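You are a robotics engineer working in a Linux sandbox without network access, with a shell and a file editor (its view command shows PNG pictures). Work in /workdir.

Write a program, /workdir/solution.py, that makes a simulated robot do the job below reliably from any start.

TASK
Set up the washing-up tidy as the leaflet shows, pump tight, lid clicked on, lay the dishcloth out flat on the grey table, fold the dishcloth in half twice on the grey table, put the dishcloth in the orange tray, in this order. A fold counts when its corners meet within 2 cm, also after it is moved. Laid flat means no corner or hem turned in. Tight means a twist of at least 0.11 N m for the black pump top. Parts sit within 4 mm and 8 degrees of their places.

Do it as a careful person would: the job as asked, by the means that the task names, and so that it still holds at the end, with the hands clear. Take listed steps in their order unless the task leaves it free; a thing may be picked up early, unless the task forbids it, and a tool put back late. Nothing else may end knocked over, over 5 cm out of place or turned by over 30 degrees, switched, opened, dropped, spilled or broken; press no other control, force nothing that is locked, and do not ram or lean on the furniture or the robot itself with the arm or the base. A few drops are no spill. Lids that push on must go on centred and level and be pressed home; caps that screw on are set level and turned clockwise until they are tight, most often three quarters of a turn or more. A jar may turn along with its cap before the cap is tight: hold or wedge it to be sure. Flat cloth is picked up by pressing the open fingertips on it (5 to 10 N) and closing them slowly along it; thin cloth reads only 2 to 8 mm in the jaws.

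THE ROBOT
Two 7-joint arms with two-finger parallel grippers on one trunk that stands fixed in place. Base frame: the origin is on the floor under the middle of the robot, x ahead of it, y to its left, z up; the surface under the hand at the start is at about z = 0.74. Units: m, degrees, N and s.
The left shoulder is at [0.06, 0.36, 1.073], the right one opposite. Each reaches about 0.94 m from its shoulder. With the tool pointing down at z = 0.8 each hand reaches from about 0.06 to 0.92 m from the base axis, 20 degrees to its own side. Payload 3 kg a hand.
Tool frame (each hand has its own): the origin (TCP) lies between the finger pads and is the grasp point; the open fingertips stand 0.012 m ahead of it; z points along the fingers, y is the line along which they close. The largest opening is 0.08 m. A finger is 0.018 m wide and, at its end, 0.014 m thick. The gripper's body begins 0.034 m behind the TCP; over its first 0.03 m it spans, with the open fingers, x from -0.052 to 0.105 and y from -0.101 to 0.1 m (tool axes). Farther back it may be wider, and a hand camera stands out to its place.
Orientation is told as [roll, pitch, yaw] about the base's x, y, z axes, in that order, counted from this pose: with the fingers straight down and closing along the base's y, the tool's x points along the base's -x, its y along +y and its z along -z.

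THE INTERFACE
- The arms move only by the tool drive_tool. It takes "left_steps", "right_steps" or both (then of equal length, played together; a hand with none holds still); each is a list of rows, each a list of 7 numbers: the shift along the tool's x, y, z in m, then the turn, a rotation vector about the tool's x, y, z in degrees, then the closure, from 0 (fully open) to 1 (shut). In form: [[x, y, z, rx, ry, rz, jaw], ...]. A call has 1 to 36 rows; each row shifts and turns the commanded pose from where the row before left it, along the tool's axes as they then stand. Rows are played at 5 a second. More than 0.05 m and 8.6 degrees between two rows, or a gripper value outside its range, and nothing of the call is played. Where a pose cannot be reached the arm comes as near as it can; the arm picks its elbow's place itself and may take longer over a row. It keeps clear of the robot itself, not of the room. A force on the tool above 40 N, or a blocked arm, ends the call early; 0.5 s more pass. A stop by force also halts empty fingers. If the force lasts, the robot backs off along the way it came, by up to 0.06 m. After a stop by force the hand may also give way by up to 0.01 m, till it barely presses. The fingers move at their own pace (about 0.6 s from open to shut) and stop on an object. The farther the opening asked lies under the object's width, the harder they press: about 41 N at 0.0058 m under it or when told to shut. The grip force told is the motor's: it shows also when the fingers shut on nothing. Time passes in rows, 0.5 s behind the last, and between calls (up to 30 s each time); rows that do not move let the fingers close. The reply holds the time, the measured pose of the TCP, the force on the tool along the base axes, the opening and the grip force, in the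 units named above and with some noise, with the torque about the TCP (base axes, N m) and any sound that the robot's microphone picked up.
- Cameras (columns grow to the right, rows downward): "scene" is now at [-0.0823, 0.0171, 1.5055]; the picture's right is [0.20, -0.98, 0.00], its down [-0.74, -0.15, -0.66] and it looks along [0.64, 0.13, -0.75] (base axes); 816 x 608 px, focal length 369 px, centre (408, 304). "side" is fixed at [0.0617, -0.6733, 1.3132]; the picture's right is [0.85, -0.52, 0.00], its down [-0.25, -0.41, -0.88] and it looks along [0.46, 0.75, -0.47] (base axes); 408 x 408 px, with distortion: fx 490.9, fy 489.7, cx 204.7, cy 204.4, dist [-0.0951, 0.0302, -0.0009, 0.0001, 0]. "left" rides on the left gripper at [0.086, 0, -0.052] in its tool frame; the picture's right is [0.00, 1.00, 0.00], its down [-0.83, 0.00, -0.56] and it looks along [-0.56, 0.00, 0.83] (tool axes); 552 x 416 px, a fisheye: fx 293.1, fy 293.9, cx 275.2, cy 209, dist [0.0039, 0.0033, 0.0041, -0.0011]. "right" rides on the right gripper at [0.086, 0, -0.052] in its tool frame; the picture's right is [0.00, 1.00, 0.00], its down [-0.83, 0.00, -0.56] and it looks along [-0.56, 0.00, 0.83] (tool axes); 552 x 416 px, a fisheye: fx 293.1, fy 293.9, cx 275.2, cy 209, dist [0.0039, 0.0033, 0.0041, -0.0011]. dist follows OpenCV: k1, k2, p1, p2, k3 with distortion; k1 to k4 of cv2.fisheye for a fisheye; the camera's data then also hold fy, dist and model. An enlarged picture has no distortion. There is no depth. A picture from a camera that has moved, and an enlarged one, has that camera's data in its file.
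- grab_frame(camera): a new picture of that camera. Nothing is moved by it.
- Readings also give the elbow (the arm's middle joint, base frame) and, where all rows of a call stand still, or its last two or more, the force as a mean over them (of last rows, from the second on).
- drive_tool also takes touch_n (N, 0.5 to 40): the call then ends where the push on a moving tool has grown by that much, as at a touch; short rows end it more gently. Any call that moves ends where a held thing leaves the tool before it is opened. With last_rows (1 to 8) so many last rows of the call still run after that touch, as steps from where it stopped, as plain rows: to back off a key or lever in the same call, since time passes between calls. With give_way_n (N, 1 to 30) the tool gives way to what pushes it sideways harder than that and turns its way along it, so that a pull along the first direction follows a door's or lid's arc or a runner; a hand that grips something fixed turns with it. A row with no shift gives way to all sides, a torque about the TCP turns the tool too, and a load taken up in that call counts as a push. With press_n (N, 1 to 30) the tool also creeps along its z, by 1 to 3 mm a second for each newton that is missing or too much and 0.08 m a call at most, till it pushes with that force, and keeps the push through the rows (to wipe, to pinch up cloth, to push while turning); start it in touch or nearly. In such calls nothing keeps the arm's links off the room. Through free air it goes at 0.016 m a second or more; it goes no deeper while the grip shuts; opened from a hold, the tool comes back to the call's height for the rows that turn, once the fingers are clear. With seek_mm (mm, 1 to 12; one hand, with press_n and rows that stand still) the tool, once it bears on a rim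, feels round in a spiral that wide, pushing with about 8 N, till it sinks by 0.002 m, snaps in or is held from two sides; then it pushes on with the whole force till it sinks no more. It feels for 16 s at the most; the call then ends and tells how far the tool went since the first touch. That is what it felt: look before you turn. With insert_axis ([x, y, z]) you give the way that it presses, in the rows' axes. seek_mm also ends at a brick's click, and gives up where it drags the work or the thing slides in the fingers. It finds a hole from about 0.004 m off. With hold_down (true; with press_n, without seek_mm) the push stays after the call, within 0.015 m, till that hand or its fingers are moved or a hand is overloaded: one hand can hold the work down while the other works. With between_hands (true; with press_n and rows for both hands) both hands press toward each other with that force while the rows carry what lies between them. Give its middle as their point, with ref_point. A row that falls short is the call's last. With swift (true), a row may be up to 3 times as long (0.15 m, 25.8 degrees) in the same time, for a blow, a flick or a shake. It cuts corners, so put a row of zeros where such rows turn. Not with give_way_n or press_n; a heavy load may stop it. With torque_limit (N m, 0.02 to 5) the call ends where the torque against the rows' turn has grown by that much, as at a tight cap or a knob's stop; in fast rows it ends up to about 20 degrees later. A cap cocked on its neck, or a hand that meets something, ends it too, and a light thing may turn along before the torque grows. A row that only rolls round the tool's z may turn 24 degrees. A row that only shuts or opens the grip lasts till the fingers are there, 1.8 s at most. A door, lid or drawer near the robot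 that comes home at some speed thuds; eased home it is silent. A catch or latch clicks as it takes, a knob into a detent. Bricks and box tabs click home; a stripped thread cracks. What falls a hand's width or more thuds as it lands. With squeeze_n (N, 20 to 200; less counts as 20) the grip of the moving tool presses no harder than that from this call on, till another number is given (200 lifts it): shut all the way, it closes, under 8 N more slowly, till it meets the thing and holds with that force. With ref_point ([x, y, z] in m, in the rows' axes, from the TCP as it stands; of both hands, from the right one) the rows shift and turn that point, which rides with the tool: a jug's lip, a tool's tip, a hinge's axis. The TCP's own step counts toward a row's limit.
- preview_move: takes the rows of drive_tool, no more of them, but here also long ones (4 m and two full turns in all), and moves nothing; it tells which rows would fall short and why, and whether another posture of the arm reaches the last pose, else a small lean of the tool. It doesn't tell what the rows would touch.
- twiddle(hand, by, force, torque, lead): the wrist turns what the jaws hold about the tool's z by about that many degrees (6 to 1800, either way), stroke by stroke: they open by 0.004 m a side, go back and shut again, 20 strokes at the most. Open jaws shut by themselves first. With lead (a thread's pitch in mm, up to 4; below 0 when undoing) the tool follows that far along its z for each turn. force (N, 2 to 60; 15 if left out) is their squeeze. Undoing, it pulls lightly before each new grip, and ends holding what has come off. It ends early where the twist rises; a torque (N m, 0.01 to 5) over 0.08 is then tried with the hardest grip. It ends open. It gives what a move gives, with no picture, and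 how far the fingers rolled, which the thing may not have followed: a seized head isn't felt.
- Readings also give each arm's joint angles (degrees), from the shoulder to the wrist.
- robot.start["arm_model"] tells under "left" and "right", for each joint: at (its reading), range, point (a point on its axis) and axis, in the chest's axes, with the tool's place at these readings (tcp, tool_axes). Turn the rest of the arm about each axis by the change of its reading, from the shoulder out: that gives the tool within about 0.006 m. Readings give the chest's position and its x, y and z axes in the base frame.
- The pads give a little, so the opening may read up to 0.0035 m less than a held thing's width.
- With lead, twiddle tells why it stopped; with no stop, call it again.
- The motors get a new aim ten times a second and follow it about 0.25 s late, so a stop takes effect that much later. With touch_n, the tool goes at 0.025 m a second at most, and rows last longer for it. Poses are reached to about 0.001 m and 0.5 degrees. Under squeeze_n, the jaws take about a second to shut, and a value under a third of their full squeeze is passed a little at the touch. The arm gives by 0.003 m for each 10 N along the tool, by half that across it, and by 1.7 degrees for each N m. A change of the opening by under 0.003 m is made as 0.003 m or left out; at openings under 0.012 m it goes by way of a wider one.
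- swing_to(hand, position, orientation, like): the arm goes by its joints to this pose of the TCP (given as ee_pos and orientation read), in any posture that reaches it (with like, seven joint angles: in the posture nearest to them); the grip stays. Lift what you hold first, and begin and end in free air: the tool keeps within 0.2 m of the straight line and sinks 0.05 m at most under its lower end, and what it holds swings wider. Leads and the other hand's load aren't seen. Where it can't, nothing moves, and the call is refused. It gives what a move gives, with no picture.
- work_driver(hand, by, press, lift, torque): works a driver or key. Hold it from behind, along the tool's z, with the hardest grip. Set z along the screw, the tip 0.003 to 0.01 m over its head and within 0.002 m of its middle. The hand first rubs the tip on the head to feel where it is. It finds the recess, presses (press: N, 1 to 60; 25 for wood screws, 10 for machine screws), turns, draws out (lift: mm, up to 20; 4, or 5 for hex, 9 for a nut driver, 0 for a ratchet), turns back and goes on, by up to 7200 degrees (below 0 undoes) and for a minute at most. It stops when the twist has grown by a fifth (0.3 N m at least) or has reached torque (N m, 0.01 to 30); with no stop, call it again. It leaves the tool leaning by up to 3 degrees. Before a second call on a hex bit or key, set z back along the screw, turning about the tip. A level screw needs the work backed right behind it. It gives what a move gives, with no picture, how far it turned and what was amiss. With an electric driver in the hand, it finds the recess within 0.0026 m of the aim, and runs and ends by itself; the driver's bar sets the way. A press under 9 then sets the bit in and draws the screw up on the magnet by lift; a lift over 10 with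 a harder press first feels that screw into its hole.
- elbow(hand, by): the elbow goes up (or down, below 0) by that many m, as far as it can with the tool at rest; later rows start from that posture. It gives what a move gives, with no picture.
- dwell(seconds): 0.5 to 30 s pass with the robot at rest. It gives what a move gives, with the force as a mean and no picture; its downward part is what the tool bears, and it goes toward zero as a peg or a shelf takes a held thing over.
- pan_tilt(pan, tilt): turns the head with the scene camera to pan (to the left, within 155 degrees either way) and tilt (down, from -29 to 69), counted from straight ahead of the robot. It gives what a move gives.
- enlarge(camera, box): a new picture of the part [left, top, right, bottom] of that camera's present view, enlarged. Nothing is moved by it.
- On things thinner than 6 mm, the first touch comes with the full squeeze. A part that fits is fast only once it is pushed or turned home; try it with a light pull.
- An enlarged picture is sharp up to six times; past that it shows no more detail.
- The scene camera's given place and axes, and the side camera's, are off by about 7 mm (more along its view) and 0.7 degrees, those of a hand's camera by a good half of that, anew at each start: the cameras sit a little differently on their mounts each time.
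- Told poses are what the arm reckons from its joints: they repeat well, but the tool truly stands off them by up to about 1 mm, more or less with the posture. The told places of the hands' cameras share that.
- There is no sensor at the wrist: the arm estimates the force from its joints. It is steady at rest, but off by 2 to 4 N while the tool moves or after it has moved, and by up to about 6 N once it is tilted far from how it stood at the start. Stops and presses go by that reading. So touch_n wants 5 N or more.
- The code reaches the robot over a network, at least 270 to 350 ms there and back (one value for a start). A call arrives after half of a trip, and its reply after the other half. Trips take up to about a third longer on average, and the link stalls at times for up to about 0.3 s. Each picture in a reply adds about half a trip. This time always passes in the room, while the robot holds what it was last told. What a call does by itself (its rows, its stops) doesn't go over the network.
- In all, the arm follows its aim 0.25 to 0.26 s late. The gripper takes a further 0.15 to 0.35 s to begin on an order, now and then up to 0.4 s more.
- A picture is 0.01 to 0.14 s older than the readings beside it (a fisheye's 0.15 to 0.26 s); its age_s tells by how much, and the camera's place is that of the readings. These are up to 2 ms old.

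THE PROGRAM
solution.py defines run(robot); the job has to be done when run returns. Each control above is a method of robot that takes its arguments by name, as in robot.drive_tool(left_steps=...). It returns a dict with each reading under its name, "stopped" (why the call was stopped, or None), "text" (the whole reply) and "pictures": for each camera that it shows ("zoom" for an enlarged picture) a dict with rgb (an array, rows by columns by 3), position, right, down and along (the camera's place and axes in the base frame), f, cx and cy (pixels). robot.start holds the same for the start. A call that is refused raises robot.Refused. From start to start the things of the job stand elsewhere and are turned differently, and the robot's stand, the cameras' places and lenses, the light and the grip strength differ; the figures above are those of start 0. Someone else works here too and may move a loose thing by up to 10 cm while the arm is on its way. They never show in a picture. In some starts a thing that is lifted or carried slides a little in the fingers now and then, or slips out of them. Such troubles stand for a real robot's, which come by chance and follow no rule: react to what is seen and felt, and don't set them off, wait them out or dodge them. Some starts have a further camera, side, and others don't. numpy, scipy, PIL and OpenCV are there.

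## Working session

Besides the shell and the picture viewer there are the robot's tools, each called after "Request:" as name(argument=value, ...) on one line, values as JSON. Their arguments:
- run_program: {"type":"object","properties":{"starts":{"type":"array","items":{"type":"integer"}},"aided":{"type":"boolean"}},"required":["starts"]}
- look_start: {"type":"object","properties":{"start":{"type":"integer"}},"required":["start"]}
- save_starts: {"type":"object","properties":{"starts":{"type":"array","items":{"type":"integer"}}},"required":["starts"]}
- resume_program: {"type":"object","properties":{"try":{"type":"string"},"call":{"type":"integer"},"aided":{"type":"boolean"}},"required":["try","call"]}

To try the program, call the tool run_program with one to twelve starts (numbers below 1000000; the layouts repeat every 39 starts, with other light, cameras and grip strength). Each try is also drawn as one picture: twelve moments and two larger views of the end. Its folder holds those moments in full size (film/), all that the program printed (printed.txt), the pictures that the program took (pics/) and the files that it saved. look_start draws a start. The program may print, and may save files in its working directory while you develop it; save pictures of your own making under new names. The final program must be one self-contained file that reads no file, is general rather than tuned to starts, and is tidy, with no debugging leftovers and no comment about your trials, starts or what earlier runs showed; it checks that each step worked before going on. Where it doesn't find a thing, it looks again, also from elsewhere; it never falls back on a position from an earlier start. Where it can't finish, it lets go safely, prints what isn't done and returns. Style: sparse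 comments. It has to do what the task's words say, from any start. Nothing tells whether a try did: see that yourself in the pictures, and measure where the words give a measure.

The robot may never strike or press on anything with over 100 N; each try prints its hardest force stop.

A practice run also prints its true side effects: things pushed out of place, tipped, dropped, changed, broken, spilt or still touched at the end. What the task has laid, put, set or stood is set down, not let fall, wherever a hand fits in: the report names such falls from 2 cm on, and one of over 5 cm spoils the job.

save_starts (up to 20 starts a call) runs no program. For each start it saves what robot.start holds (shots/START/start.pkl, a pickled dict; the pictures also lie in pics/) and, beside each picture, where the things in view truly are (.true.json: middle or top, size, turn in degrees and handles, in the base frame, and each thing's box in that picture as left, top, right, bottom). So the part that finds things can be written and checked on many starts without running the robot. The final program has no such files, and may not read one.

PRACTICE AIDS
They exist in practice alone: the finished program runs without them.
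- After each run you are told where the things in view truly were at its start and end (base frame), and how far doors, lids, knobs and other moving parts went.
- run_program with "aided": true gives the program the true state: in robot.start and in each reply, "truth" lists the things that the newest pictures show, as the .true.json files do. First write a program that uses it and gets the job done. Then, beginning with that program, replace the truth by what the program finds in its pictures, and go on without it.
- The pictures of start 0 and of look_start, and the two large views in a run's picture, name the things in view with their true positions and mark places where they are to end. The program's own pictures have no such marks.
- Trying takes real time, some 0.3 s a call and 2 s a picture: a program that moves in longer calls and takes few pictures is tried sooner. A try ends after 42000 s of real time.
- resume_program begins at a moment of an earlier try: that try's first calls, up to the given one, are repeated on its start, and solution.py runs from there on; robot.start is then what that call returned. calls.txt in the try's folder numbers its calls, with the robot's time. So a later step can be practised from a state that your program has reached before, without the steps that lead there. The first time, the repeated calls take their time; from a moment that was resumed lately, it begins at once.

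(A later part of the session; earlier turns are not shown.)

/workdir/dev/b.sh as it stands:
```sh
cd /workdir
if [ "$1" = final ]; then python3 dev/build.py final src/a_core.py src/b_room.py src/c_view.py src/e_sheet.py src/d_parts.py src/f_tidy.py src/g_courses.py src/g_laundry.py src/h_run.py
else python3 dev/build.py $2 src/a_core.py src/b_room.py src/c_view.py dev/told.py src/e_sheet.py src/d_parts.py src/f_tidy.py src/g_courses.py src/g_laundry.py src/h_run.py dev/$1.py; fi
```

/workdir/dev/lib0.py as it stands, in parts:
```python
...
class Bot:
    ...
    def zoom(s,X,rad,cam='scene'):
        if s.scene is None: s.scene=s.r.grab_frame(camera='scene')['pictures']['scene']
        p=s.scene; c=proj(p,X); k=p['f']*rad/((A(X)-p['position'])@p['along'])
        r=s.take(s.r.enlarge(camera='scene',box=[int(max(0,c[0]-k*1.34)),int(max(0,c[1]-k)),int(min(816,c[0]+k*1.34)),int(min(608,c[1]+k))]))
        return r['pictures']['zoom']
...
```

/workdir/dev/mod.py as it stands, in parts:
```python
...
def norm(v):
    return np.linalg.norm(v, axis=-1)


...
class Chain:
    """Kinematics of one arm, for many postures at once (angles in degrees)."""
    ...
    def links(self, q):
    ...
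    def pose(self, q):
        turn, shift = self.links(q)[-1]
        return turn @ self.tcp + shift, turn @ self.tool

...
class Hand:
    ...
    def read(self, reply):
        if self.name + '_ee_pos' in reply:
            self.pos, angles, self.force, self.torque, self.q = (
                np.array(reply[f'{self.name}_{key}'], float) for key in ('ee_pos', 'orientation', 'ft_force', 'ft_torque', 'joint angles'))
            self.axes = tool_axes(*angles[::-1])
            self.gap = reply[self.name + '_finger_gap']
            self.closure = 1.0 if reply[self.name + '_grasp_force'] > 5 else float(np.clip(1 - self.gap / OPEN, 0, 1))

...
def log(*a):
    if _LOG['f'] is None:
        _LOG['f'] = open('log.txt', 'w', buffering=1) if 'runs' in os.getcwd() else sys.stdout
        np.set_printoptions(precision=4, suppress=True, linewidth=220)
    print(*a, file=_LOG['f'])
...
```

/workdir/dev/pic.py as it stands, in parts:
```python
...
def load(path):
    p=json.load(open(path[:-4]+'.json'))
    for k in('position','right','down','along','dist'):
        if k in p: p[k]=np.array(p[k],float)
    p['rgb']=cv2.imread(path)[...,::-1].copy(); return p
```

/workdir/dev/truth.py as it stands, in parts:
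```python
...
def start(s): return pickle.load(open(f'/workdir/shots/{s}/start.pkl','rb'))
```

```bash
cd /workdir/dev; cat q11.py; cat devhead.py | head -120; cat r_mix.py
```

```text
import pickle,glob,numpy as np,sys
np.set_printoptions(suppress=True,linewidth=200,precision=1)
def recs(d):
    out=[]
    try:
        with open(d+'/rec.pkl','rb') as f:
            while True: out.append(pickle.load(f))
    except (EOFError,FileNotFoundError): pass
    return out
R=recs('/workdir/runs/038_start164')
for n in (347,348,376,377,408): print(n,R[n-1][2]['right_joint angles'],R[n-1][2]['right_elbow'],R[n-1][2]['stopped'])
s=pickle.load(open('/workdir/shots/0/start.pkl','rb')); print(s['arm_model']['right']['range'])
print('--- all force stops'); hi=[]
for d in sorted(glob.glob('/workdir/runs/0[34]*_start*')):
    for n,(c,a,r) in enumerate(recs(d)):
        st=r.get('stopped') or ''
        if 'passed its limit' in st or 'blocked' in st:
            h='right' if 'right hand' in st or a.get('hand')=='right' or ('left_steps' not in a and 'right_steps' in a) else 'left'
            print(d[14:],n+1,h,np.round(np.array(r[h+'_ee_pos'])*1000),np.array(r[h+'_joint angles']),st.split('limit at')[-1][:6])
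        for h in ('left','right'):
            if h+'_steps' in a and h+'_ee_pos' in r and r[h+'_ee_pos'][2]<0.757 and not st: hi.append((r[h+'_joint angles'][3],d[14:],n+1,h,r[h+'_ee_pos']))
hi.sort(key=lambda x:-x[0]); print(len(hi)); [print(x) for x in hi[:25]]
import os, sys, time, pickle
_LOG = {'f': None, 't0': time.time(), 'n': 0, 'truth': {}, 'rec': []}
def log(*a):
    if _LOG['f'] is None:
        _LOG['f'] = open('log.txt', 'w', buffering=1) if 'runs' in os.getcwd() else sys.stdout
        np.set_printoptions(precision=4, suppress=True, linewidth=220)
    print(*a, file=_LOG['f'])
def start_no():
    return int(os.getcwd().split('start')[-1].split('_')[0])
def trace(body, control, arguments, reply):
    _LOG['n'] += 1
    for t in reply.get('truth', []) or []:
        _LOG['truth'][t['name']] = t
    opts = {k: (np.round(v, 3).tolist() if isinstance(v, (list, float)) else v) for k, v in arguments.items() if not k.endswith('_steps') and k not in ('like', 'position', 'orientation', 'hand', 'insert_axis')}
    hands = [h for h in (body.left, body.right) if h.name + '_steps' in arguments or arguments.get('hand') == h.name]
    n = [len(v) for k, v in arguments.items() if k.endswith('_steps')][:1]
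    known = ('stopped', 'text', 't', 'chest position', 'chest axes', 'head pan, tilt', 'pictures', 'truth', 'taken')
    extra = {k: v for k, v in reply.items() if k not in known and not k.startswith(('left', 'right', 'stopped'))}
    s = ' '.join('%s%s o%s F%s T%s g%.4f' % (h.name[0].upper(), h.pos.tolist(), reply[h.name + '_orientation'], h.force.tolist(), np.round(h.torque, 2).tolist(), h.gap) for h in hands if h.name + '_ee_pos' in reply)
    extra.update({k[-10:]: v for k, v in reply.items() if k.endswith('mean force') and any(k.startswith(h.name) for h in hands) and 'press_n' in arguments})
    log('  #%d t%.1f %s%s %s %s %s %s' % (_LOG['n'], reply.get('t', -1), control[:5], n or '', opts or '', s.replace(', ', ','), 'STOP:' + reply['stopped'].split('; the comm')[0].replace('stopped in ', '').replace('the force on the tool changed by as much as was asked', 'touch') if reply.get('stopped') else '', extra or ''))
    _LOG['rec'].append((control, arguments, {k: v for k, v in reply.items() if k != 'pictures'}))
    if 'runs' in os.getcwd():
        with open('rec.pkl', 'ab') as f: pickle.dump(_LOG['rec'][-1], f)
    if reply.get('t', 0) > _LOG.get('cap', 1e9): raise TimeoutError('cap')
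def resumed(robot):
    """Fills in what a resumed start lacks; tells whether this is a resumed run."""
    if 'arm_model' in robot.start and robot.start.get('t', 0) == 0: return False
    s = pickle.load(open('/workdir/shots/0/start.pkl', 'rb'))
    log('resumed with', [k for k in robot.start if not k.startswith(('left', 'right'))])
    robot.start.setdefault('arm_model', s['arm_model'])
    return True
_look = Eyes.look
def look(self, wide=False):
    got = {}
    call = self.body.call
    def spy(control, **a):
        got['r'] = call(control, **a); return got['r']
    self.body.call = spy
    try: sight = _look(self, wide)
    finally: del self.body.call
    if _LOG.get('keep') and 'runs' in os.getcwd():
        p = dict(got['r']['pictures']['left' if wide else 'zoom']); p['rgb'] = cv2.imencode('.png', np.asarray(p['rgb'], np.uint8))[1]
        with open('sights.pkl', 'ab') as f:
            pickle.dump(dict(tag=_LOG['keep'], n=_LOG['n'], wide=wide, picture=p, holder=self.hand.axes, tcp=self.hand.pos, gap=self.hand.gap, mount=self.mount, grey=self.grey,
                             truth={NAMES.get(k, k): v for k, v in _LOG['truth'].items()}, things={k: tuple(v) for k, v in self.room.things.items()},
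                             edges=(self.room.front, self.room.wall), fitted=list(self.room.fitted), load=self.hand.load), f)
    return sight
Eyes.look = look
def topple(tidy, name, grip, origin, random):
    hand, room = tidy.hand, tidy.room
    solids, options = room.solids()[1:], []
    for k in range(150):
        yaw = random.uniform(0, 360); foot = origin.pos + random.normal(0, 0.02 + k / 3000, 3) * (1, 1, 0)
        if foot[0] < room.front + 0.09 or clearance(solids, spheres_of(name, toppled(name, foot + ROUND[name][-1][-1] / 2 * heading(yaw), yaw))) < 0.008: continue
        for roll in range(0, 360, 90):
            pose = Pose(at_height(foot, TABLE + ROUND[name][0][0] * np.sin(np.radians(55))), spin(yaw * UP) @ spin([0, 55, 0]) @ spin(roll * UP))
            options.append((*tool_on(pose, grip), k / 50, yaw))
    station = hand.swing(hand.stations(options, room.solids(), OPEN, 0.1), room.solids())
    tidy.lower(station.pos, 0.008); hand.set_gap(OPEN); tidy.origin, hand.load = None, np.zeros((0, 4))
    hand.move(station.above)
    log('TOPPLED', name, 'toward', round(station.tag))
    return station.tag
_run, _pick = run, Tidy.pick
def pick(self, name, stations, width):
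    origin = self.room.things[name]
    grip = _pick(self, name, stations, width)
    if name in _LOG.get('topple', []) and not lies(origin):
        _LOG['topple'].remove(name)
        topple(self, name, grip, origin, np.random.default_rng(start_no()))
        raise Trouble('toppled ' + name)
    return grip
Tidy.pick = pick
_scoop = Laundry.scoop
def scoop(self, plan, least):
    _scoop(self, plan, least)
    self.body.call('grab_frame', camera='scene'); C = true_cloth()[0]; left = list(plan)[0]
    log('   SCOOPED', np.round(1000 * (C[np.argsort(C[:, 0])] - left.pos)).astype(int).tolist(), 'span %.0f' % (1000 * norm(left.pos - list(plan)[-1].pos)))
Laundry.scoop = scoop
def run(robot):
    n = start_no(); _LOG['keep'] = 'x'
    _LOG['cap'] = 3200; _LOG['cloth first'] = range(1000, 2000)
    if 2000 <= n < 3000:
        _LOG['topple'] = [['bottle', 'tin'], ['brush', 'tin'], ['bottle', 'brush']][n % 3]; Laundry.work = lambda self: None
    if 1000 <= n < 2000: Tidy.work = lambda self: None
    try: _run(robot)
    except TimeoutError: log('FAILED cap'); print('cap')
    C, op, top = true_cloth()
    print('corners apart %.0f mm, open %.2f' % (1000 * norm(C[:, None] - C).max(), op))
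```

```bash
cd /workdir/dev; cat > q14.py <<'E'
import pickle,glob,numpy as np,sys
np.set_printoptions(suppress=True,linewidth=200,precision=1)
def recs(d):
    out=[]
    try:
        with open(d+'/rec.pkl','rb') as f:
            while True: out.append(pickle.load(f))
    except (EOFError,FileNotFoundError): pass
    return out
R=recs('/workdir/runs/046_start242')
for n in (523,525,526,527,528,529,561,594,627,658,659,660): print(n,np.array(R[n-1][2]['right_joint angles']),R[n-1][2]['right_elbow'],R[n-1][2]['right_ft_force'],(R[n-1][2]['stopped'] or '')[:30])
s=pickle.load(open('/workdir/shots/0/start.pkl','rb')); print(s['arm_model']['right']['range'])
print('--- all force stops'); hi=[]
for d in sorted(glob.glob('/workdir/runs/04[1-9]*_start*')):
    for n,(c,a,r) in enumerate(recs(d)):
        st=r.get('stopped') or ''
        if 'passed its limit' in st or 'blocked' in st:
            h='right' if 'right hand' in st or a.get('hand')=='right' or ('left_steps' not in a and 'right_steps' in a) else 'left'
            print(d[14:],n+1,h,np.round(np.array(r[h+'_ee_pos'])*1000),np.array(r[h+'_joint angles']),st.split('limit at')[-1][:6])
        for h in ('left','right'):
            if h+'_steps' in a and h+'_ee_pos' in r and r[h+'_ee_pos'][2]<0.757 and not st: hi.append((r[h+'_joint angles'][3],d[14:],n+1,h,r[h+'_ee_pos'],r[h+'_joint angles'],r[h+'_ft_force'][2]))
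hi.sort(key=lambda x:-x[0]); print(len(hi)); [print(x) for x in hi[:25]]
E
python3 q14.py
```

```text
523 [139.3  20.9 -79.7 162.6  58.   24.4 -85.3] [0.017, -0.2159, 1.363] [-0.8, -0.4, -0.9] 
525 [115.   27.4 -52.2 157.2  76.8  21.9 -99.7] [0.0389, -0.1602, 1.33] [1.4, 0.0, 0.5] 
526 [ 110.4   31.6  -46.5  154.7   84.1   22.6 -105.2] [0.041, -0.138, 1.3121] [-2.9, -1.4, 19.2] 
527 [ 110.7   31.2  -46.9  154.9   83.3   22.4 -104.6] [0.0411, -0.1409, 1.3139] [-0.2, -1.6, -0.8] 
528 [ 110.4   31.5  -46.5  154.8   83.8   22.4 -105. ] [0.042, -0.1389, 1.3132] [-0.1, -1.5, 0.1] 
529 [ 110.4   31.4  -46.5  154.7   83.7   22.4 -104.9] [0.042, -0.1389, 1.3132] [1.2, -1.2, 0.5] stopped in row 2 (right hand):
561 [ 110.5   31.4  -46.9  154.7   83.7   22.7 -105.1] [0.042, -0.139, 1.3131] [-0.1, -1.7, 0.1] stopped in row 6 (right hand):
594 [ 110.3   31.7  -46.7  154.6   83.9   22.7 -105.4] [0.042, -0.1382, 1.3119] [-0.3, -1.2, -0.8] stopped in row 2 (right hand):
627 [ 110.1   31.6  -46.7  154.6   83.9   22.6 -105.2] [0.0432, -0.138, 1.3121] [0.5, -0.3, 1.7] stopped in row 1 (right hand):
658 [113.7  27.2 -51.4 157.   76.3  21.7 -99.8] [0.042, -0.1601, 1.3309] [0.0, -0.4, -0.5] 
659 [ 110.2   31.8  -46.8  154.5   83.7   22.9 -105.3] [0.0421, -0.138, 1.3121] [-0.7, -0.3, 4.1] 
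660 [  78.2   44.9  -51.   118.2   52.9   43.3 -186.8] [0.176, -0.1187, 1.2599] [1.3, 0.0, -0.7] 
[[-164.0, 164.0], [-99.0, 99.0], [-164.0, 164.0], [6.0, 174.0], [-164.0, 164.0], [-33.0, 179.0], [-209.0, 119.0]]
--- all force stops
044_start1070 308 right [418. -17. 754.] [ 43.6  29.    0.2 135.7  -0.2  15.1 -76.1]  60 N 
044_start1070 368 right [ 355. -132.  754.] [-84.2 -31.6 137.4 149.8  75.4  21.4 -67.1]  52 N 
044_start1070 450 right [ 346. -135.  754.] [-84.2 -30.5 138.4 151.1  76.5  20.2 -65.4]  51 N 
044_start1070 521 right [ 344. -136.  755.] [-83.5 -30.4 137.9 151.5  76.6  20.3 -59.8]  60 N 
046_start242 367 left [335. 510. 770.] [ 38.6  24.7 -48.  159.8  80.9  18.6 -37. ]  40 N 
046_start242 529 right [ 297. -123.  754.] [ 110.4   31.4  -46.5  154.7   83.7   22.4 -104.9]  73 N 
046_start242 561 right [ 298. -123.  755.] [ 110.5   31.4  -46.9  154.7   83.7   22.7 -105.1]  53 N 
046_start242 594 right [ 298. -123.  754.] [ 110.3   31.7  -46.7  154.6   83.9   22.7 -105.4]  45 N 
046_start242 627 right [ 299. -124.  754.] [ 110.1   31.6  -46.7  154.6   83.9   22.6 -105.2]  48 N 
046_start243 132 left [809. 291. 850.] [  3.6  51.7   2.4  72.5  -2.3  55.6 -23.8]  40 N 
1709
(157.8, '046_start242', 493, 'right', [0.2706, -0.1378, 0.7519], [51.9, 17.1, -2.7, 157.8, -77.8, 25.8, 38.9], -0.3)
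(157.7, '045_start203', 496, 'right', [0.2709, -0.1354, 0.7516], [42.6, 17.2, 2.3, 157.7, -96.9, 21.2, 52.5], -2.6)
(157.6, '044_start1070', 251, 'right', [0.3146, -0.1671, 0.745], [42.3, 19.5, 1.8, 157.6, -116.4, 35.1, 72.5], 2.7)
(156.7, '045_start203', 393, 'right', [0.2706, -0.1239, 0.7515], [44.8, 17.6, 1.7, 156.7, -94.5, 21.3, 51.7], -4.1)
(156.1, '046_start251', 366, 'right', [0.3102, -0.1478, 0.7456], [46.6, 20.0, 0.8, 156.1, -111.8, 34.5, 70.9], -0.2)
(156.0, '046_start242', 493, 'left', [0.2682, 0.1141, 0.7516], [47.1, 17.9, 1.2, 156.0, -91.3, 21.4, 49.9], 1.8)
(155.7, '045_start203', 496, 'left', [0.2718, 0.114, 0.7517], [45.6, 18.0, 2.1, 155.7, -91.3, 21.5, 49.3], 1.7)
(155.3, '044_start1064', 197, 'right', [0.3115, -0.1401, 0.7452], [46.3, 20.4, 1.8, 155.3, -110.5, 34.8, 69.7], 1.5)
(155.3, '044_start1070', 582, 'right', [0.3125, -0.1417, 0.7451], [46.0, 20.3, 1.7, 155.3, -111.1, 34.6, 70.0], 1.0)
(155.2, '044_start1054', 79, 'right', [0.3108, -0.1387, 0.7453], [46.3, 20.4, 2.1, 155.2, -110.4, 35.1, 70.1], 0.4)
(155.2, '044_start1068', 87, 'right', [0.3116, -0.1407, 0.745], [47.9, 20.4, 0.3, 155.2, -110.1, 34.5, 70.0], -0.2)
(155.1, '044_start1064', 78, 'right', [0.3113, -0.1385, 0.7452], [47.8, 20.5, 0.6, 155.1, -110.2, 34.5, 70.1], 1.8)
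(155.1, '044_start1068', 286, 'right', [0.3129, -0.1405, 0.7449], [46.3, 20.5, 1.6, 155.1, -110.4, 34.8, 69.7], 0.6)
(155.1, '045_start203', 527, 'right', [0.3067, -0.1214, 0.7536], [2.7, 23.5, 25.9, 155.1, -70.2, 10.7, -23.2], 4.3)
(155.0, '044_start1056', 161, 'right', [0.3114, -0.138, 0.745], [48.0, 20.5, 0.5, 155.0, -109.8, 34.5, 69.9], -0.7)
(155.0, '044_start1056', 273, 'right', [0.3113, -0.137, 0.7451], [46.3, 20.5, 2.1, 155.0, -110.0, 34.8, 69.6], 0.6)
(155.0, '044_start1064', 455, 'right', [0.3114, -0.1379, 0.7454], [47.9, 20.4, 0.5, 155.0, -110.5, 34.4, 70.3], 0.9)
(155.0, '044_start1068', 177, 'right', [0.3127, -0.1395, 0.7449], [47.4, 20.5, 0.7, 155.0, -110.4, 34.5, 70.1], 0.4)
(155.0, '046_start242', 532, 'right', [0.2968, -0.123, 0.756], [110.7, 31.0, -46.9, 155.0, 83.0, 22.3, -104.4], -0.9)
(154.9, '044_start1056', 70, 'right', [0.3116, -0.1377, 0.7451], [48.0, 20.5, 0.4, 154.9, -110.1, 34.4, 70.0], -1.0)
(154.9, '044_start1056', 131, 'right', [0.3121, -0.1382, 0.7449], [48.0, 20.5, 0.3, 154.9, -110.4, 34.3, 70.1], 0.0)
(154.9, '046_start242', 527, 'right', [0.2967, -0.1235, 0.7554], [110.7, 31.2, -46.9, 154.9, 83.3, 22.4, -104.6], -0.8)
(154.9, '046_start249', 312, 'right', [0.312, -0.138, 0.745], [47.9, 20.5, 0.5, 154.9, -109.8, 34.5, 69.7], -1.1)
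(154.8, '044_start1054', 373, 'right', [0.3109, -0.1355, 0.7453], [48.5, 20.5, 0.2, 154.8, -109.7, 34.0, 69.7], -1.5)
(154.8, '044_start1056', 100, 'right', [0.3113, -0.1368, 0.7448], [48.3, 20.6, 0.1, 154.8, -109.9, 34.0, 69.9], -0.5)
```

```bash
cd /workdir; sh dev/b.sh r_mix mod; cd dev; cat > q15.py <<'E'
import pickle,glob,numpy as np,sys
from mod import *
np.set_printoptions(suppress=True,linewidth=200,precision=2)
def recs(d):
    out=[]
    try:
        with open(d+'/rec.pkl','rb') as f:
            while True: out.append(pickle.load(f))
    except (EOFError,FileNotFoundError): pass
    return out
s=pickle.load(open('/workdir/shots/0/start.pkl','rb'))
ch={h:Chain(s['arm_model'][h],np.array(s['chest position']),s['chest axes'],sd) for h,sd in (('left',1),('right',-1))}
def sig(h,q):
    c=ch[h]; fr=c.links(q)
    P=np.stack([t@p+sh for (t,sh),p in zip(fr,c.points)]); H=np.stack([t@a for (t,_),a in zip(fr,c.axes)])
    now=fr[-1][0]@c.tcp+fr[-1][1]
    J=np.concatenate([np.cross(H,now-P),0.3*H],-1).T
    U,S,V=np.linalg.svd(J)
    z=np.linalg.norm(np.linalg.pinv(J)[:,2])
    return S[-1],z,U[:,-1]
ok=[]
for d in sorted(glob.glob('/workdir/runs/0[34]*_start*')):
    for n,(c,a,r) in enumerate(recs(d)):
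        st=r.get('stopped') or ''
        if 'passed its limit' in st or 'blocked' in st:
            h='right' if 'right hand' in st or a.get('hand')=='right' or ('left_steps' not in a and 'right_steps' in a) else 'left'
            q=np.array(r[h+'_joint angles']); S,z,U=sig(h,q)
            print(d[14:],n+1,h,np.round(np.array(r[h+'_ee_pos'])*1000),q.round(),'elbow',np.array(r[h+'_elbow']),st.split('limit at')[-1][:6],'s %.3f z %.1f'%(S,z))
        for h in ('left','right'):
            if h+'_steps' in a and h+'_ee_pos' in r and r[h+'_ee_pos'][2]<0.757 and not st and r[h+'_ft_force'][2]>4:
                q=np.array(r[h+'_joint angles']); ok.append((*sig(h,q)[:2],d[14:],n+1,h,q.round(),r[h+'_ft_force'][2],np.array(r[h+'_elbow'])))
print(len(ok),np.percentile([o[0] for o in ok],[1,5,10,25,50]),np.percentile([o[1] for o in ok],[50,75,90,95,99]))
ok.sort(key=lambda x:-x[1]); seen=set()
for o in ok[:90]:
    if (o[2],o[3]//10) in seen: continue
    seen.add((o[2],o[3]//10)); print('s %.3f z %.1f'%o[:2],*o[2:])
E
python3 q15.py | cut -c1-190
```

```text
031_start117 22 left [530. 482. 936.] [-18.  12.  -1. 122.  12.  69.  24.] elbow [0.2  0.4  1.37] stoppe s 0.145 z 2.9
031_start117 23 left [530. 484. 920.] [-17.  13.  -1. 123.  12.  66.  24.] elbow [0.21 0.41 1.36] stoppe s 0.145 z 2.9
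031_start117 27 left [528. 484. 922.] [-17.  13.  -1. 123.  12.  67.  24.] elbow [0.2  0.41 1.36] stoppe s 0.145 z 2.9
031_start126 183 left [501. 475. 914.] [-16.   1.  -1. 144.  13.  39.  63.] elbow [0.14 0.38 1.39] stoppe s 0.127 z 3.7
031_start126 184 left [502. 474. 910.] [-16.   1.  -1. 144.  13.  38.  63.] elbow [0.15 0.39 1.39] stoppe s 0.125 z 3.8
031_start126 188 left [502. 475. 930.] [-16.  -1.  -1. 143.  12.  41.  64.] elbow [0.13 0.38 1.39] stoppe s 0.134 z 3.7
031_start90 245 left [533.  45. 774.] [ 35.  33.   1. 121. -68.  30. -52.] elbow [0.26 0.22 1.29]  40 N  s 0.096 z 4.1
031_start90 423 left [514. 336. 793.] [  5.  19.  -2. 145.   1.  16. -48.] elbow [0.24 0.35 1.35]  40 N  s 0.082 z 4.0
035_start1059 68 right [ 630. -199.  753.] [-10.  42.  24. 114. -33.  30. -99.] elbow [ 0.33 -0.37  1.26]  40 N  s 0.122 z 3.5
035_start1061 205 left [290. 108. 754.] [-70. -30. 136. 154.  82.  21. -47.] elbow [0.04 0.14 1.31]  54 N  s 0.063 z 10.2
038_start164 348 right [ 303. -122.  754.] [-70. -32. 133. 154.  84.  24.  74.] elbow [ 0.04 -0.14  1.31]  66 N  s 0.069 z 9.6
038_start164 377 right [ 302. -122.  754.] [-79. -28. 141. 154.  80.  18.  46.] elbow [ 0.07 -0.15  1.32]  46 N  s 0.057 z 10.9
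038_start164 408 right [ 302. -123.  754.] [-78. -28. 140. 154.  80.  18.  46.] elbow [ 0.07 -0.15  1.32]  51 N  s 0.057 z 10.9
038_start164 439 right [ 303. -122.  754.] [-79. -28. 141. 154.  79.  18.  46.] elbow [ 0.07 -0.15  1.32]  49 N  s 0.057 z 10.9
038_start164 469 right [ 303. -122.  754.] [-79. -28. 141. 154.  79.  17.  47.] elbow [ 0.07 -0.15  1.32]  50 N  s 0.056 z 11.0
038_start164 499 right [ 303. -122.  754.] [-79. -28. 140. 154.  79.  18.  46.] elbow [ 0.07 -0.15  1.32]  53 N  s 0.057 z 10.9
038_start164 531 right [ 309. -124.  754.] [-80. -28. 141. 154.  78.  18.  45.] elbow [ 0.08 -0.15  1.32]  45 N  s 0.058 z 10.7
038_start164 560 right [ 310. -123.  754.] [-74. -31. 135. 154.  81.  21.  45.] elbow [ 0.06 -0.14  1.31]  55 N  s 0.065 z 10.0
038_start164 589 right [ 309. -124.  754.] [-74. -31. 136. 154.  81.  21.  45.] elbow [ 0.06 -0.14  1.31]  54 N  s 0.064 z 10.0
044_start1070 308 right [418. -17. 754.] [ 44.  29.   0. 136.  -0.  15. -76.] elbow [ 0.22 -0.2   1.31]  60 N  s 0.100 z 3.6
044_start1070 368 right [ 355. -132.  754.] [-84. -32. 137. 150.  75.  21. -67.] elbow [ 0.09 -0.14  1.31]  52 N  s 0.068 z 9.2
044_start1070 450 right [ 346. -135.  754.] [-84. -30. 138. 151.  76.  20. -65.] elbow [ 0.09 -0.14  1.31]  51 N  s 0.064 z 9.7
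044_start1070 521 right [ 344. -136.  755.] [-84. -30. 138. 152.  77.  20. -60.] elbow [ 0.09 -0.14  1.31]  60 N  s 0.064 z 9.8
046_start242 367 left [335. 510. 770.] [ 39.  25. -48. 160.  81.  19. -37.] elbow [0.24 0.29 1.34]  40 N  s 0.054 z 13.2
046_start242 529 right [ 297. -123.  754.] [ 110.   31.  -46.  155.   84.   22. -105.] elbow [ 0.04 -0.14  1.31]  73 N  s 0.066 z 10.0
046_start242 561 right [ 298. -123.  755.] [ 110.   31.  -47.  155.   84.   23. -105.] elbow [ 0.04 -0.14  1.31]  53 N  s 0.066 z 9.9
046_start242 594 right [ 298. -123.  754.] [ 110.   32.  -47.  155.   84.   23. -105.] elbow [ 0.04 -0.14  1.31]  45 N  s 0.067 z 9.9
046_start242 627 right [ 299. -124.  754.] [ 110.   32.  -47.  155.   84.   23. -105.] elbow [ 0.04 -0.14  1.31]  48 N  s 0.066 z 9.9
046_start243 132 left [809. 291. 850.] [  4.  52.   2.  72.  -2.  56. -24.] elbow [0.36 0.34 1.2 ]  40 N  s 0.086 z 2.2
1481 [0.05 0.07 0.08 0.1  0.12] [2.99 3.32 3.83 4.58 9.71]
s 0.044 z 13.0 045_start203 527 right [  3.  24.  26. 155. -70.  11. -23.] 4.3 [ 0.25 -0.32  1.33]
s 0.057 z 10.9 038_start164 438 right [-79. -28. 141. 154.  79.  18.  46.] 14.9 [ 0.07 -0.15  1.32]
s 0.057 z 10.9 038_start164 376 right [-79. -28. 141. 154.  80.  18.  46.] 17.7 [ 0.07 -0.15  1.32]
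s 0.051 z 10.3 035_start1061 221 left [ 52.  18.   1. 156.  82.  14.  25.] 7.1 [0.17 0.22 1.35]
s 0.063 z 10.1 035_start1061 204 left [-70. -31. 136. 154.  82.  21. -48.] 34.2 [0.04 0.14 1.31]
s 0.069 z 10.0 044_start1070 538 right [-75. -34. 135. 155.  49.  15.  80.] 10.6 [ 0.06 -0.13  1.3 ]
s 0.064 z 10.0 038_start164 618 right [-75. -31. 136. 154.  81.  21.  45.] 10.4 [ 0.06 -0.14  1.31]
s 0.066 z 9.9 046_start242 526 right [ 110.   32.  -46.  155.   84.   23. -105.] 19.2 [ 0.04 -0.14  1.31]
s 0.066 z 9.9 046_start242 593 right [ 110.   32.  -47.  155.   84.   23. -106.] 4.2 [ 0.04 -0.14  1.31]
s 0.067 z 9.9 046_start242 626 right [ 110.   32.  -47.  155.   84.   23. -105.] 4.5 [ 0.04 -0.14  1.31]
s 0.067 z 9.8 046_start242 659 right [ 110.   32.  -47.  154.   84.   23. -105.] 4.1 [ 0.04 -0.14  1.31]
s 0.064 z 9.7 044_start1070 447 right [-84. -30. 139. 151.  77.  20. -66.] 24.3 [ 0.09 -0.14  1.31]
s 0.064 z 9.7 044_start1070 453 right [-84. -30. 138. 151.  76.  20. -66.] 4.3 [ 0.09 -0.14  1.31]
s 0.038 z 9.5 045_start202 364 left [ 37.  29.  -5. 136. -75.   4. 100.] 9.3 [0.25 0.23 1.31]
s 0.066 z 9.4 044_start1056 238 right [-85. -31. 138. 150.  76.  21. -70.] 19.3 [ 0.09 -0.14  1.31]
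s 0.057 z 8.8 045_start204 367 right [ 49.  24. -15. 150.  40.   9.  56.] 4.5 [ 0.21 -0.22  1.33]
s 0.063 z 8.7 046_start240 428 right [ -2.  27.  26. 146. -53.  14.  43.] 6.7 [ 0.27 -0.33  1.32]
s 0.075 z 8.4 045_start204 330 right [ 86.  34. -44. 148.  74.  24.   4.] 5.4 [ 0.13 -0.14  1.3 ]
s 0.065 z 7.4 044_start1070 384 right [ 37.  19.   3. 153.  53.  17.  27.] 8.8 [ 0.2  -0.25  1.34]
s 0.072 z 7.4 035_start1061 83 left [ 18.  29.  26. 142. -48.  16.  72.] 17.8 [0.26 0.26 1.31]
s 0.070 z 7.1 031_start129 485 right [ 48.  27. -18. 144.  38.  13.  25.] 4.3 [ 0.22 -0.22  1.32]
s 0.071 z 7.0 030_start90 200 right [ 49.  27. -18. 144.  38.  13.  26.] 4.3 [ 0.22 -0.22  1.32]
s 0.063 z 6.5 035_start1059 254 right [  23.   25.    4.  142.   58.   15. -128.] 7.4 [ 0.25 -0.27  1.32]
s 0.063 z 6.3 035_start1059 433 right [  7.  36.  21. 128. -78.  16.  89.] 8.7 [ 0.3  -0.3   1.28]
s 0.074 z 6.3 044_start1070 671 right [ 38.  20.   2. 150.  44.  19.  27.] 5.3 [ 0.21 -0.24  1.34]
s 0.074 z 6.2 030_start83 156 left [ 31.  21.   3. 149.  45.  19.  30.] 8.0 [0.22 0.26 1.34]
s 0.065 z 6.1 035_start1056 644 right [ 84.  39. -26. 125.  78.  16. -76.] 8.6 [ 0.12 -0.11  1.27]
s 0.114 z 5.8 035_start1060 191 left [-14.  28.  31. 144. -17.  27.  40.] 7.3 [0.27 0.37 1.32]
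s 0.091 z 5.8 035_start1056 631 left [-78. -44. 130. 138. 101.  31.  86.] 4.3 [0.07 0.1  1.26]
s 0.090 z 5.5 030_start91 96 left [ -10.   34.   27.  133.  -43.   20. -169.] 10.1 [0.3  0.36 1.29]
s 0.068 z 5.5 045_start202 342 right [  11.   38.   23.  124. -104.   19.  112.] 8.0 [ 0.3  -0.28  1.28]
s 0.031 z 5.5 031_start129 380 left [  28.   78.    1.   41.  -17.   54. -114.] 5.8 [0.35 0.21 1.06]
s 0.081 z 5.2 035_start1059 272 left [ 17.  38.  24. 123. -72.  23.  96.] 7.2 [0.29 0.25 1.27]
s 0.096 z 5.0 045_start202 314 left [  4.  34.  24. 130. -39.  22.  48.] 8.9 [0.3  0.31 1.29]
s 0.099 z 5.0 035_start1056 337 right [ -0.  34.  26. 130. -39.  23. -39.] 10.4 [ 0.3  -0.33  1.29]
s 0.066 z 4.9 038_start166 375 right [ 38.  21.   1. 156.  -4.   3. -77.] 24.2 [ 0.21 -0.24  1.34]
s 0.102 z 4.7 035_start1059 475 right [  6.  35.  24. 128. -37.  23.  -8.] 9.2 [ 0.3  -0.3   1.29]
s 0.074 z 4.7 031_start83 126 right [ 32.  23.   3. 149. -10.   7.  14.] 5.9 [ 0.23 -0.25  1.33]
s 0.103 z 4.6 044_start1060 158 left [ -8.  36.  24. 127. -37.  23. -99.] 7.7 [0.31 0.36 1.28]
s 0.104 z 4.6 044_start1060 145 right [ 10.  36.  25. 127. -37.  24.  33.] 8.6 [ 0.3  -0.28  1.29]
s 0.072 z 4.5 035_start1059 303 left [ 52.  40.  -2. 114. -67.  17. 106.] 8.1 [0.23 0.15 1.26]
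s 0.081 z 4.4 045_start208 418 right [ 30.  25.   3. 146.  -9.  10.  43.] 4.3 [ 0.24 -0.25  1.33]
s 0.075 z 4.3 030_start83 190 right [ 35.  23.   0. 150.  -1.   6.  43.] 5.2 [ 0.22 -0.24  1.33]
s 0.076 z 4.3 030_start83 188 right [ 35.  23.   0. 150.  -1.   7.  43.] 5.1 [ 0.22 -0.25  1.33]
s 0.109 z 4.3 045_start203 367 left [ -1.  37.  24. 124. -36.  25. -74.] 9.1 [0.31 0.33 1.28]
```

```bash
cd /workdir/dev; cat > q16.py <<'E'
import glob,re
for d in sorted(glob.glob('/workdir/runs/0[234]*_start*')):
    try: L=open(d+'/log.txt').read().split('\n')
    except: continue
    done=any('DONE setting' in l for l in L); out=[]
    for i,l in enumerate(L):
        if 'DONE setting' in l: break
        if 'left the tool' in l and l.startswith('  #') and ' R[' not in l:
            name=next((m.split()[1] for m in L[i::-1] if m.startswith('PLAN ') and m.split()[1] in ('bottle','pump','dish','brush','tin','lid')),None)
            nm=next((m.split()[1] for m in L[i::-1] if 'SEEN' in m and 'moved' in m and m.split()[1] in ('bottle','pump','dish','brush','tin','lid')),None)
            seen=next((m for m in L[i:] if 'SEEN %s '%nm in m),'')
            t=re.search(r'tilt (\d+) foot ([-\d.]+)',seen)
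            out.append('%s %s tilt %s foot %s'%(nm,l.split()[2][:5],*(t.groups() if t else '??')))
    if out: print(d[14:],'OK ' if done else 'BAD',' | '.join(out),[l[:50] for l in L if l.startswith('FAILED')])
E
python3 q16.py
```

```text
026_start51 BAD pump drive tilt 17 foot 0.787 ['FAILED the grip on the pump has missed']
026_start55 BAD pump swing tilt 108 foot 0.727 ['FAILED the pump is not where it was']
027_start42 BAD dish drive tilt 0 foot 0.740 | tin swing tilt 90 foot 0.739 ['FAILED cannot find the tin']
027_start55 BAD brush drive tilt 0 foot 0.740 []
030_start42 BAD tin drive tilt 90 foot 0.735 ['FAILED cannot find the tin']
031_start118 OK  bottle swing tilt 0 foot 0.740 []
031_start121 BAD bottle drive tilt 0 foot 0.740 ['FAILED the pump does not go into its place']
031_start129 OK  dish drive tilt 0 foot 0.740 ['FAILED cap']
031_start134 BAD brush drive tilt 92 foot 0.736 ['FAILED something is in the way']
031_start42 BAD bottle drive tilt 90 foot 0.740 | bottle drive tilt 90 foot 0.737 ['FAILED the base is not where it was']
032_start161 BAD brush drive tilt ? foot ? []
033_start2031 BAD bottle drive tilt ? foot ? []
033_start2038 BAD brush swing tilt ? foot ? | tin swing tilt ? foot ? []
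034_start2067 OK  bottle drive tilt 90 foot 0.730 | tin drive tilt 90 foot 0.736 []
034_start2070 BAD dish drive tilt 0 foot 0.740 | tin drive tilt 90 foot 0.739 ['FAILED something is in the way']
034_start2072 OK  tin swing tilt 90 foot 0.732 []
034_start2077 BAD brush swing tilt 92 foot 0.729 | brush drive tilt 92 foot 0.729 | brush swing tilt 92 foot 0.730 ['FAILED the tin cannot be reached']
038_start158 OK  dish drive tilt 0 foot 0.740 []
038_start171 BAD bottle drive tilt 90 foot 0.730 ['FAILED the pump cannot be reached']
045_start195 OK  tin drive tilt 0 foot 0.740 []
046_start236 BAD bottle drive tilt 91 foot 0.728 | dish swing tilt 0 foot 0.740 | tin drive tilt 90 foot 0.731 ['FAILED the tin cannot be reached']
046_start242 OK  tin drive tilt 90 foot 0.733 | tin drive tilt 0 foot 0.740 []
046_start243 BAD brush swing tilt 150 foot 0.728 ['FAILED cannot find the brush']
046_start245 OK  pump drive tilt 108 foot 0.727 []
046_start246 BAD pump drive tilt 108 foot -0.013 ['FAILED cannot find the pump']
046_start249 OK  tin drive tilt 0 foot 0.740 []
046_start251 OK  tin drive tilt 90 foot 0.739 []
```

```bash
cd /workdir; ls runs/046_start243/pics | tail -22; python3 -c "
import cv2,glob
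fs=sorted(glob.glob('runs/046_start243/pics/*zoom.png'))[-9:]
ims=[cv2.imread(f) for f in fs]; print(ims[0].shape)
import numpy as np
cv2.imwrite('/tmp/a.png',np.vstack([np.hstack(ims[:3]),np.hstack(ims[6:9])]))"
```

```text
247_left.json
247_left.png
252_left.json
252_left.png
264_zoom.json
264_zoom.png
266_zoom.json
266_zoom.png
269_zoom.json
269_zoom.png
271_zoom.json
271_zoom.png
273_zoom.json
273_zoom.png
275_zoom.json
275_zoom.png
277_zoom.json
277_zoom.png
280_zoom.json
280_zoom.png
282_zoom.json
282_zoom.png
(552, 552, 3)
```

View /tmp/a.png

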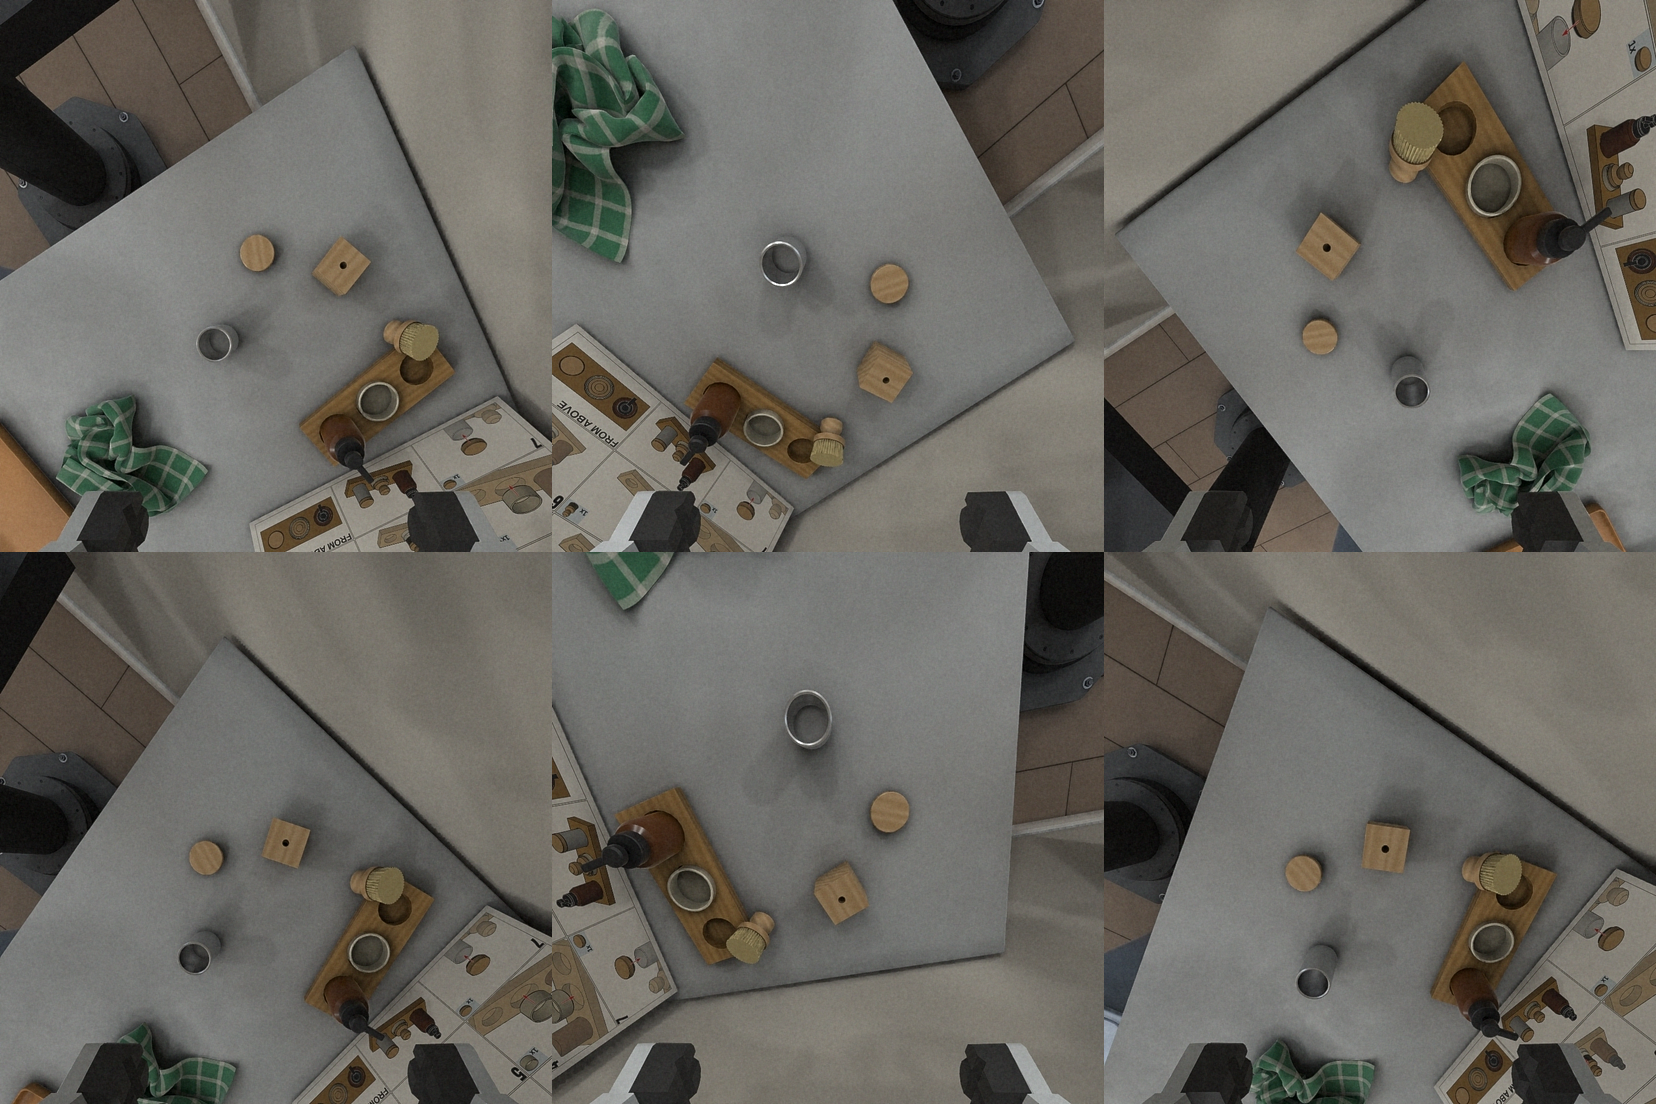

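```bash
cd /workdir; grep -n -i "swing" runs/046_start242/calls.txt | sed -n 30,42p | cut -c1-330; cd dev; python3 - <<'E'
import pickle,numpy as np
R=[]
with open('/workdir/runs/046_start242/rec.pkl','rb') as f:
    try:
        while True: R.append(pickle.load(f))
    except EOFError: pass
for n,(c,a,r) in enumerate(R):
    if 226<n<325 and (c=='swing_to' and r['left_finger_gap']<0.05 or (c=='drive_tool' and r['left_finger_gap']<0.05 and len(a['left_steps'])==6)): print(n+1,c,r['left_ee_pos'],r['left_orientation'],r['left_joint angles'],np.round(a.get('like',[0])))
E
grep -c REFUSED /workdir/runs/04[1-6]_*/log.txt | grep -v ":0"
```

```text
221:221 448.8 s swing_to
223:223 460.3 s swing_to
225:225 465.7 s swing_to
228:228 475.1 s swing_to
236:236 505.4 s swing_to
242:242 522.0 s swing_to
244:244 525.2 s swing_to
246:246 530.7 s swing_to
248:248 542.1 s swing_to
250:250 547.6 s swing_to
253:253 557.4 s swing_to
261:261 588.2 s swing_to
267:267 604.6 s swing_to
233 drive_tool [0.3925, 0.3555, 0.8821] [-0.1, -24.9, -11.0] [42.9, -7.7, -33.1, 157.6, 140.8, -5.1, -143.5] [0]
236 swing_to [0.3924, 0.3552, 0.8818] [-0.1, -24.9, -11.0] [43.9, -7.6, -34.7, 157.1, 143.1, -5.2, -146.5] [  47.   -7.  -40.  156.  151.   -6. -156.]
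258 drive_tool [0.393, 0.3584, 0.8822] [0.0, -24.7, -11.6] [43.6, -8.0, -33.6, 158.2, 136.7, -5.1, -139.9] [0]
261 swing_to [0.393, 0.3589, 0.8816] [-0.1, -24.8, -11.5] [44.2, -8.0, -34.6, 158.0, 138.0, -5.0, -141.5] [  48.   -8.  -40.  157.  145.   -5. -150.]
283 drive_tool [0.3929, 0.3587, 0.8823] [0.0, -24.8, -11.9] [43.0, -8.1, -32.9, 158.4, 135.6, -4.9, -138.9] [0]
286 swing_to [0.3932, 0.3577, 0.8817] [0.0, -24.9, -11.8] [44.5, -8.0, -34.7, 158.0, 137.8, -5.0, -141.5] [  48.   -8.  -40.  157.  144.   -5. -150.]
308 drive_tool [0.4037, 0.3524, 0.882] [0.0, -25.0, -13.2] [43.1, -7.0, -30.4, 158.7, 126.7, -3.8, -128.5] [0]
309 swing_to [0.4466, 0.2438, 0.9563] [-17.5, -32.1, -9.6] [48.1, -19.3, -23.4, 162.7, 83.1, 2.2, -73.5] [ 50. -20. -26. 163.  82.   2. -73.]
310 swing_to [0.3578, 0.2167, 0.9815] [-42.7, -4.3, -16.2] [35.2, -31.8, -29.0, 165.7, 37.5, 50.6, -34.0] [ 36. -32. -30. 166.  37.  50. -34.]
311 swing_to [0.3895, 0.2635, 0.939] [-34.6, 43.6, -23.3] [35.7, 8.8, -31.9, 133.1, 23.4, 91.3, -18.1] [ 39.   9. -35. 133.  24.  91. -19.]
312 swing_to [0.3308, 0.2683, 0.9121] [0.0, 64.9, -0.2] [40.2, 15.8, -28.9, 133.8, 14.1, 98.0, 0.1] [ 42.  16. -30. 134.  14.  98.  -0.]
/workdir/runs/045_start196/log.txt:1
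/workdir/runs/045_start202/log.txt:1
/workdir/runs/045_start209/log.txt:1
/workdir/runs/046_start237/log.txt:3
/workdir/runs/046_start240/log.txt:1
/workdir/runs/046_start242/log.txt:131
```

```bash
cd /workdir/dev; cat > q17.py <<'E'
exec(open('q15.py').read().split('ok=[]')[0])
import collections
T=collections.defaultdict(list)
for d in sorted(glob.glob('/workdir/runs/04[3-6]_start*')):
    L=int(d.split('start')[-1])%39
    for n,(c,a,r) in enumerate(recs(d)):
        for h in ('left','right'):
            if h+'_steps' in a and h+'_ee_pos' in r:
                q=np.array(r[h+'_joint angles']); p=r[h+'_ee_pos']; ax=ch[h].pose(q)[1]
                if a.get('touch_n')==10: T['scoop',L==8].append(sig(h,q)[1])
                elif p[2]<0.757 and ax[2,2]<-0.9: T['press',L==8].append(sig(h,q)[1])
                elif 'touch_n' in a and p[2]<0.86 and len(a)==2 and h=='left': T['asm',L==8].append(sig(h,q)[1])
for k,v in sorted(T.items()): print(k,len(v),np.percentile(v,[50,75,90,95,99,100]))
E
python3 q17.py
```

```text
('asm', False) 521 [ 3.    4.01  5.94  8.35 13.93 18.27]
('asm', True) 64 [ 4.65  5.78 11.47 19.55 20.45 20.63]
('press', False) 1205 [ 3.09  3.36  8.21  8.8   9.73 10.13]
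('press', True) 105 [ 3.51  3.82  9.88  9.94 10.15 13.  ]
('scoop', False) 754 [5.64 5.87 6.19 6.59 6.72 7.29]
('scoop', True) 32 [8.41 8.72 8.84 8.95 9.13 9.19]
```

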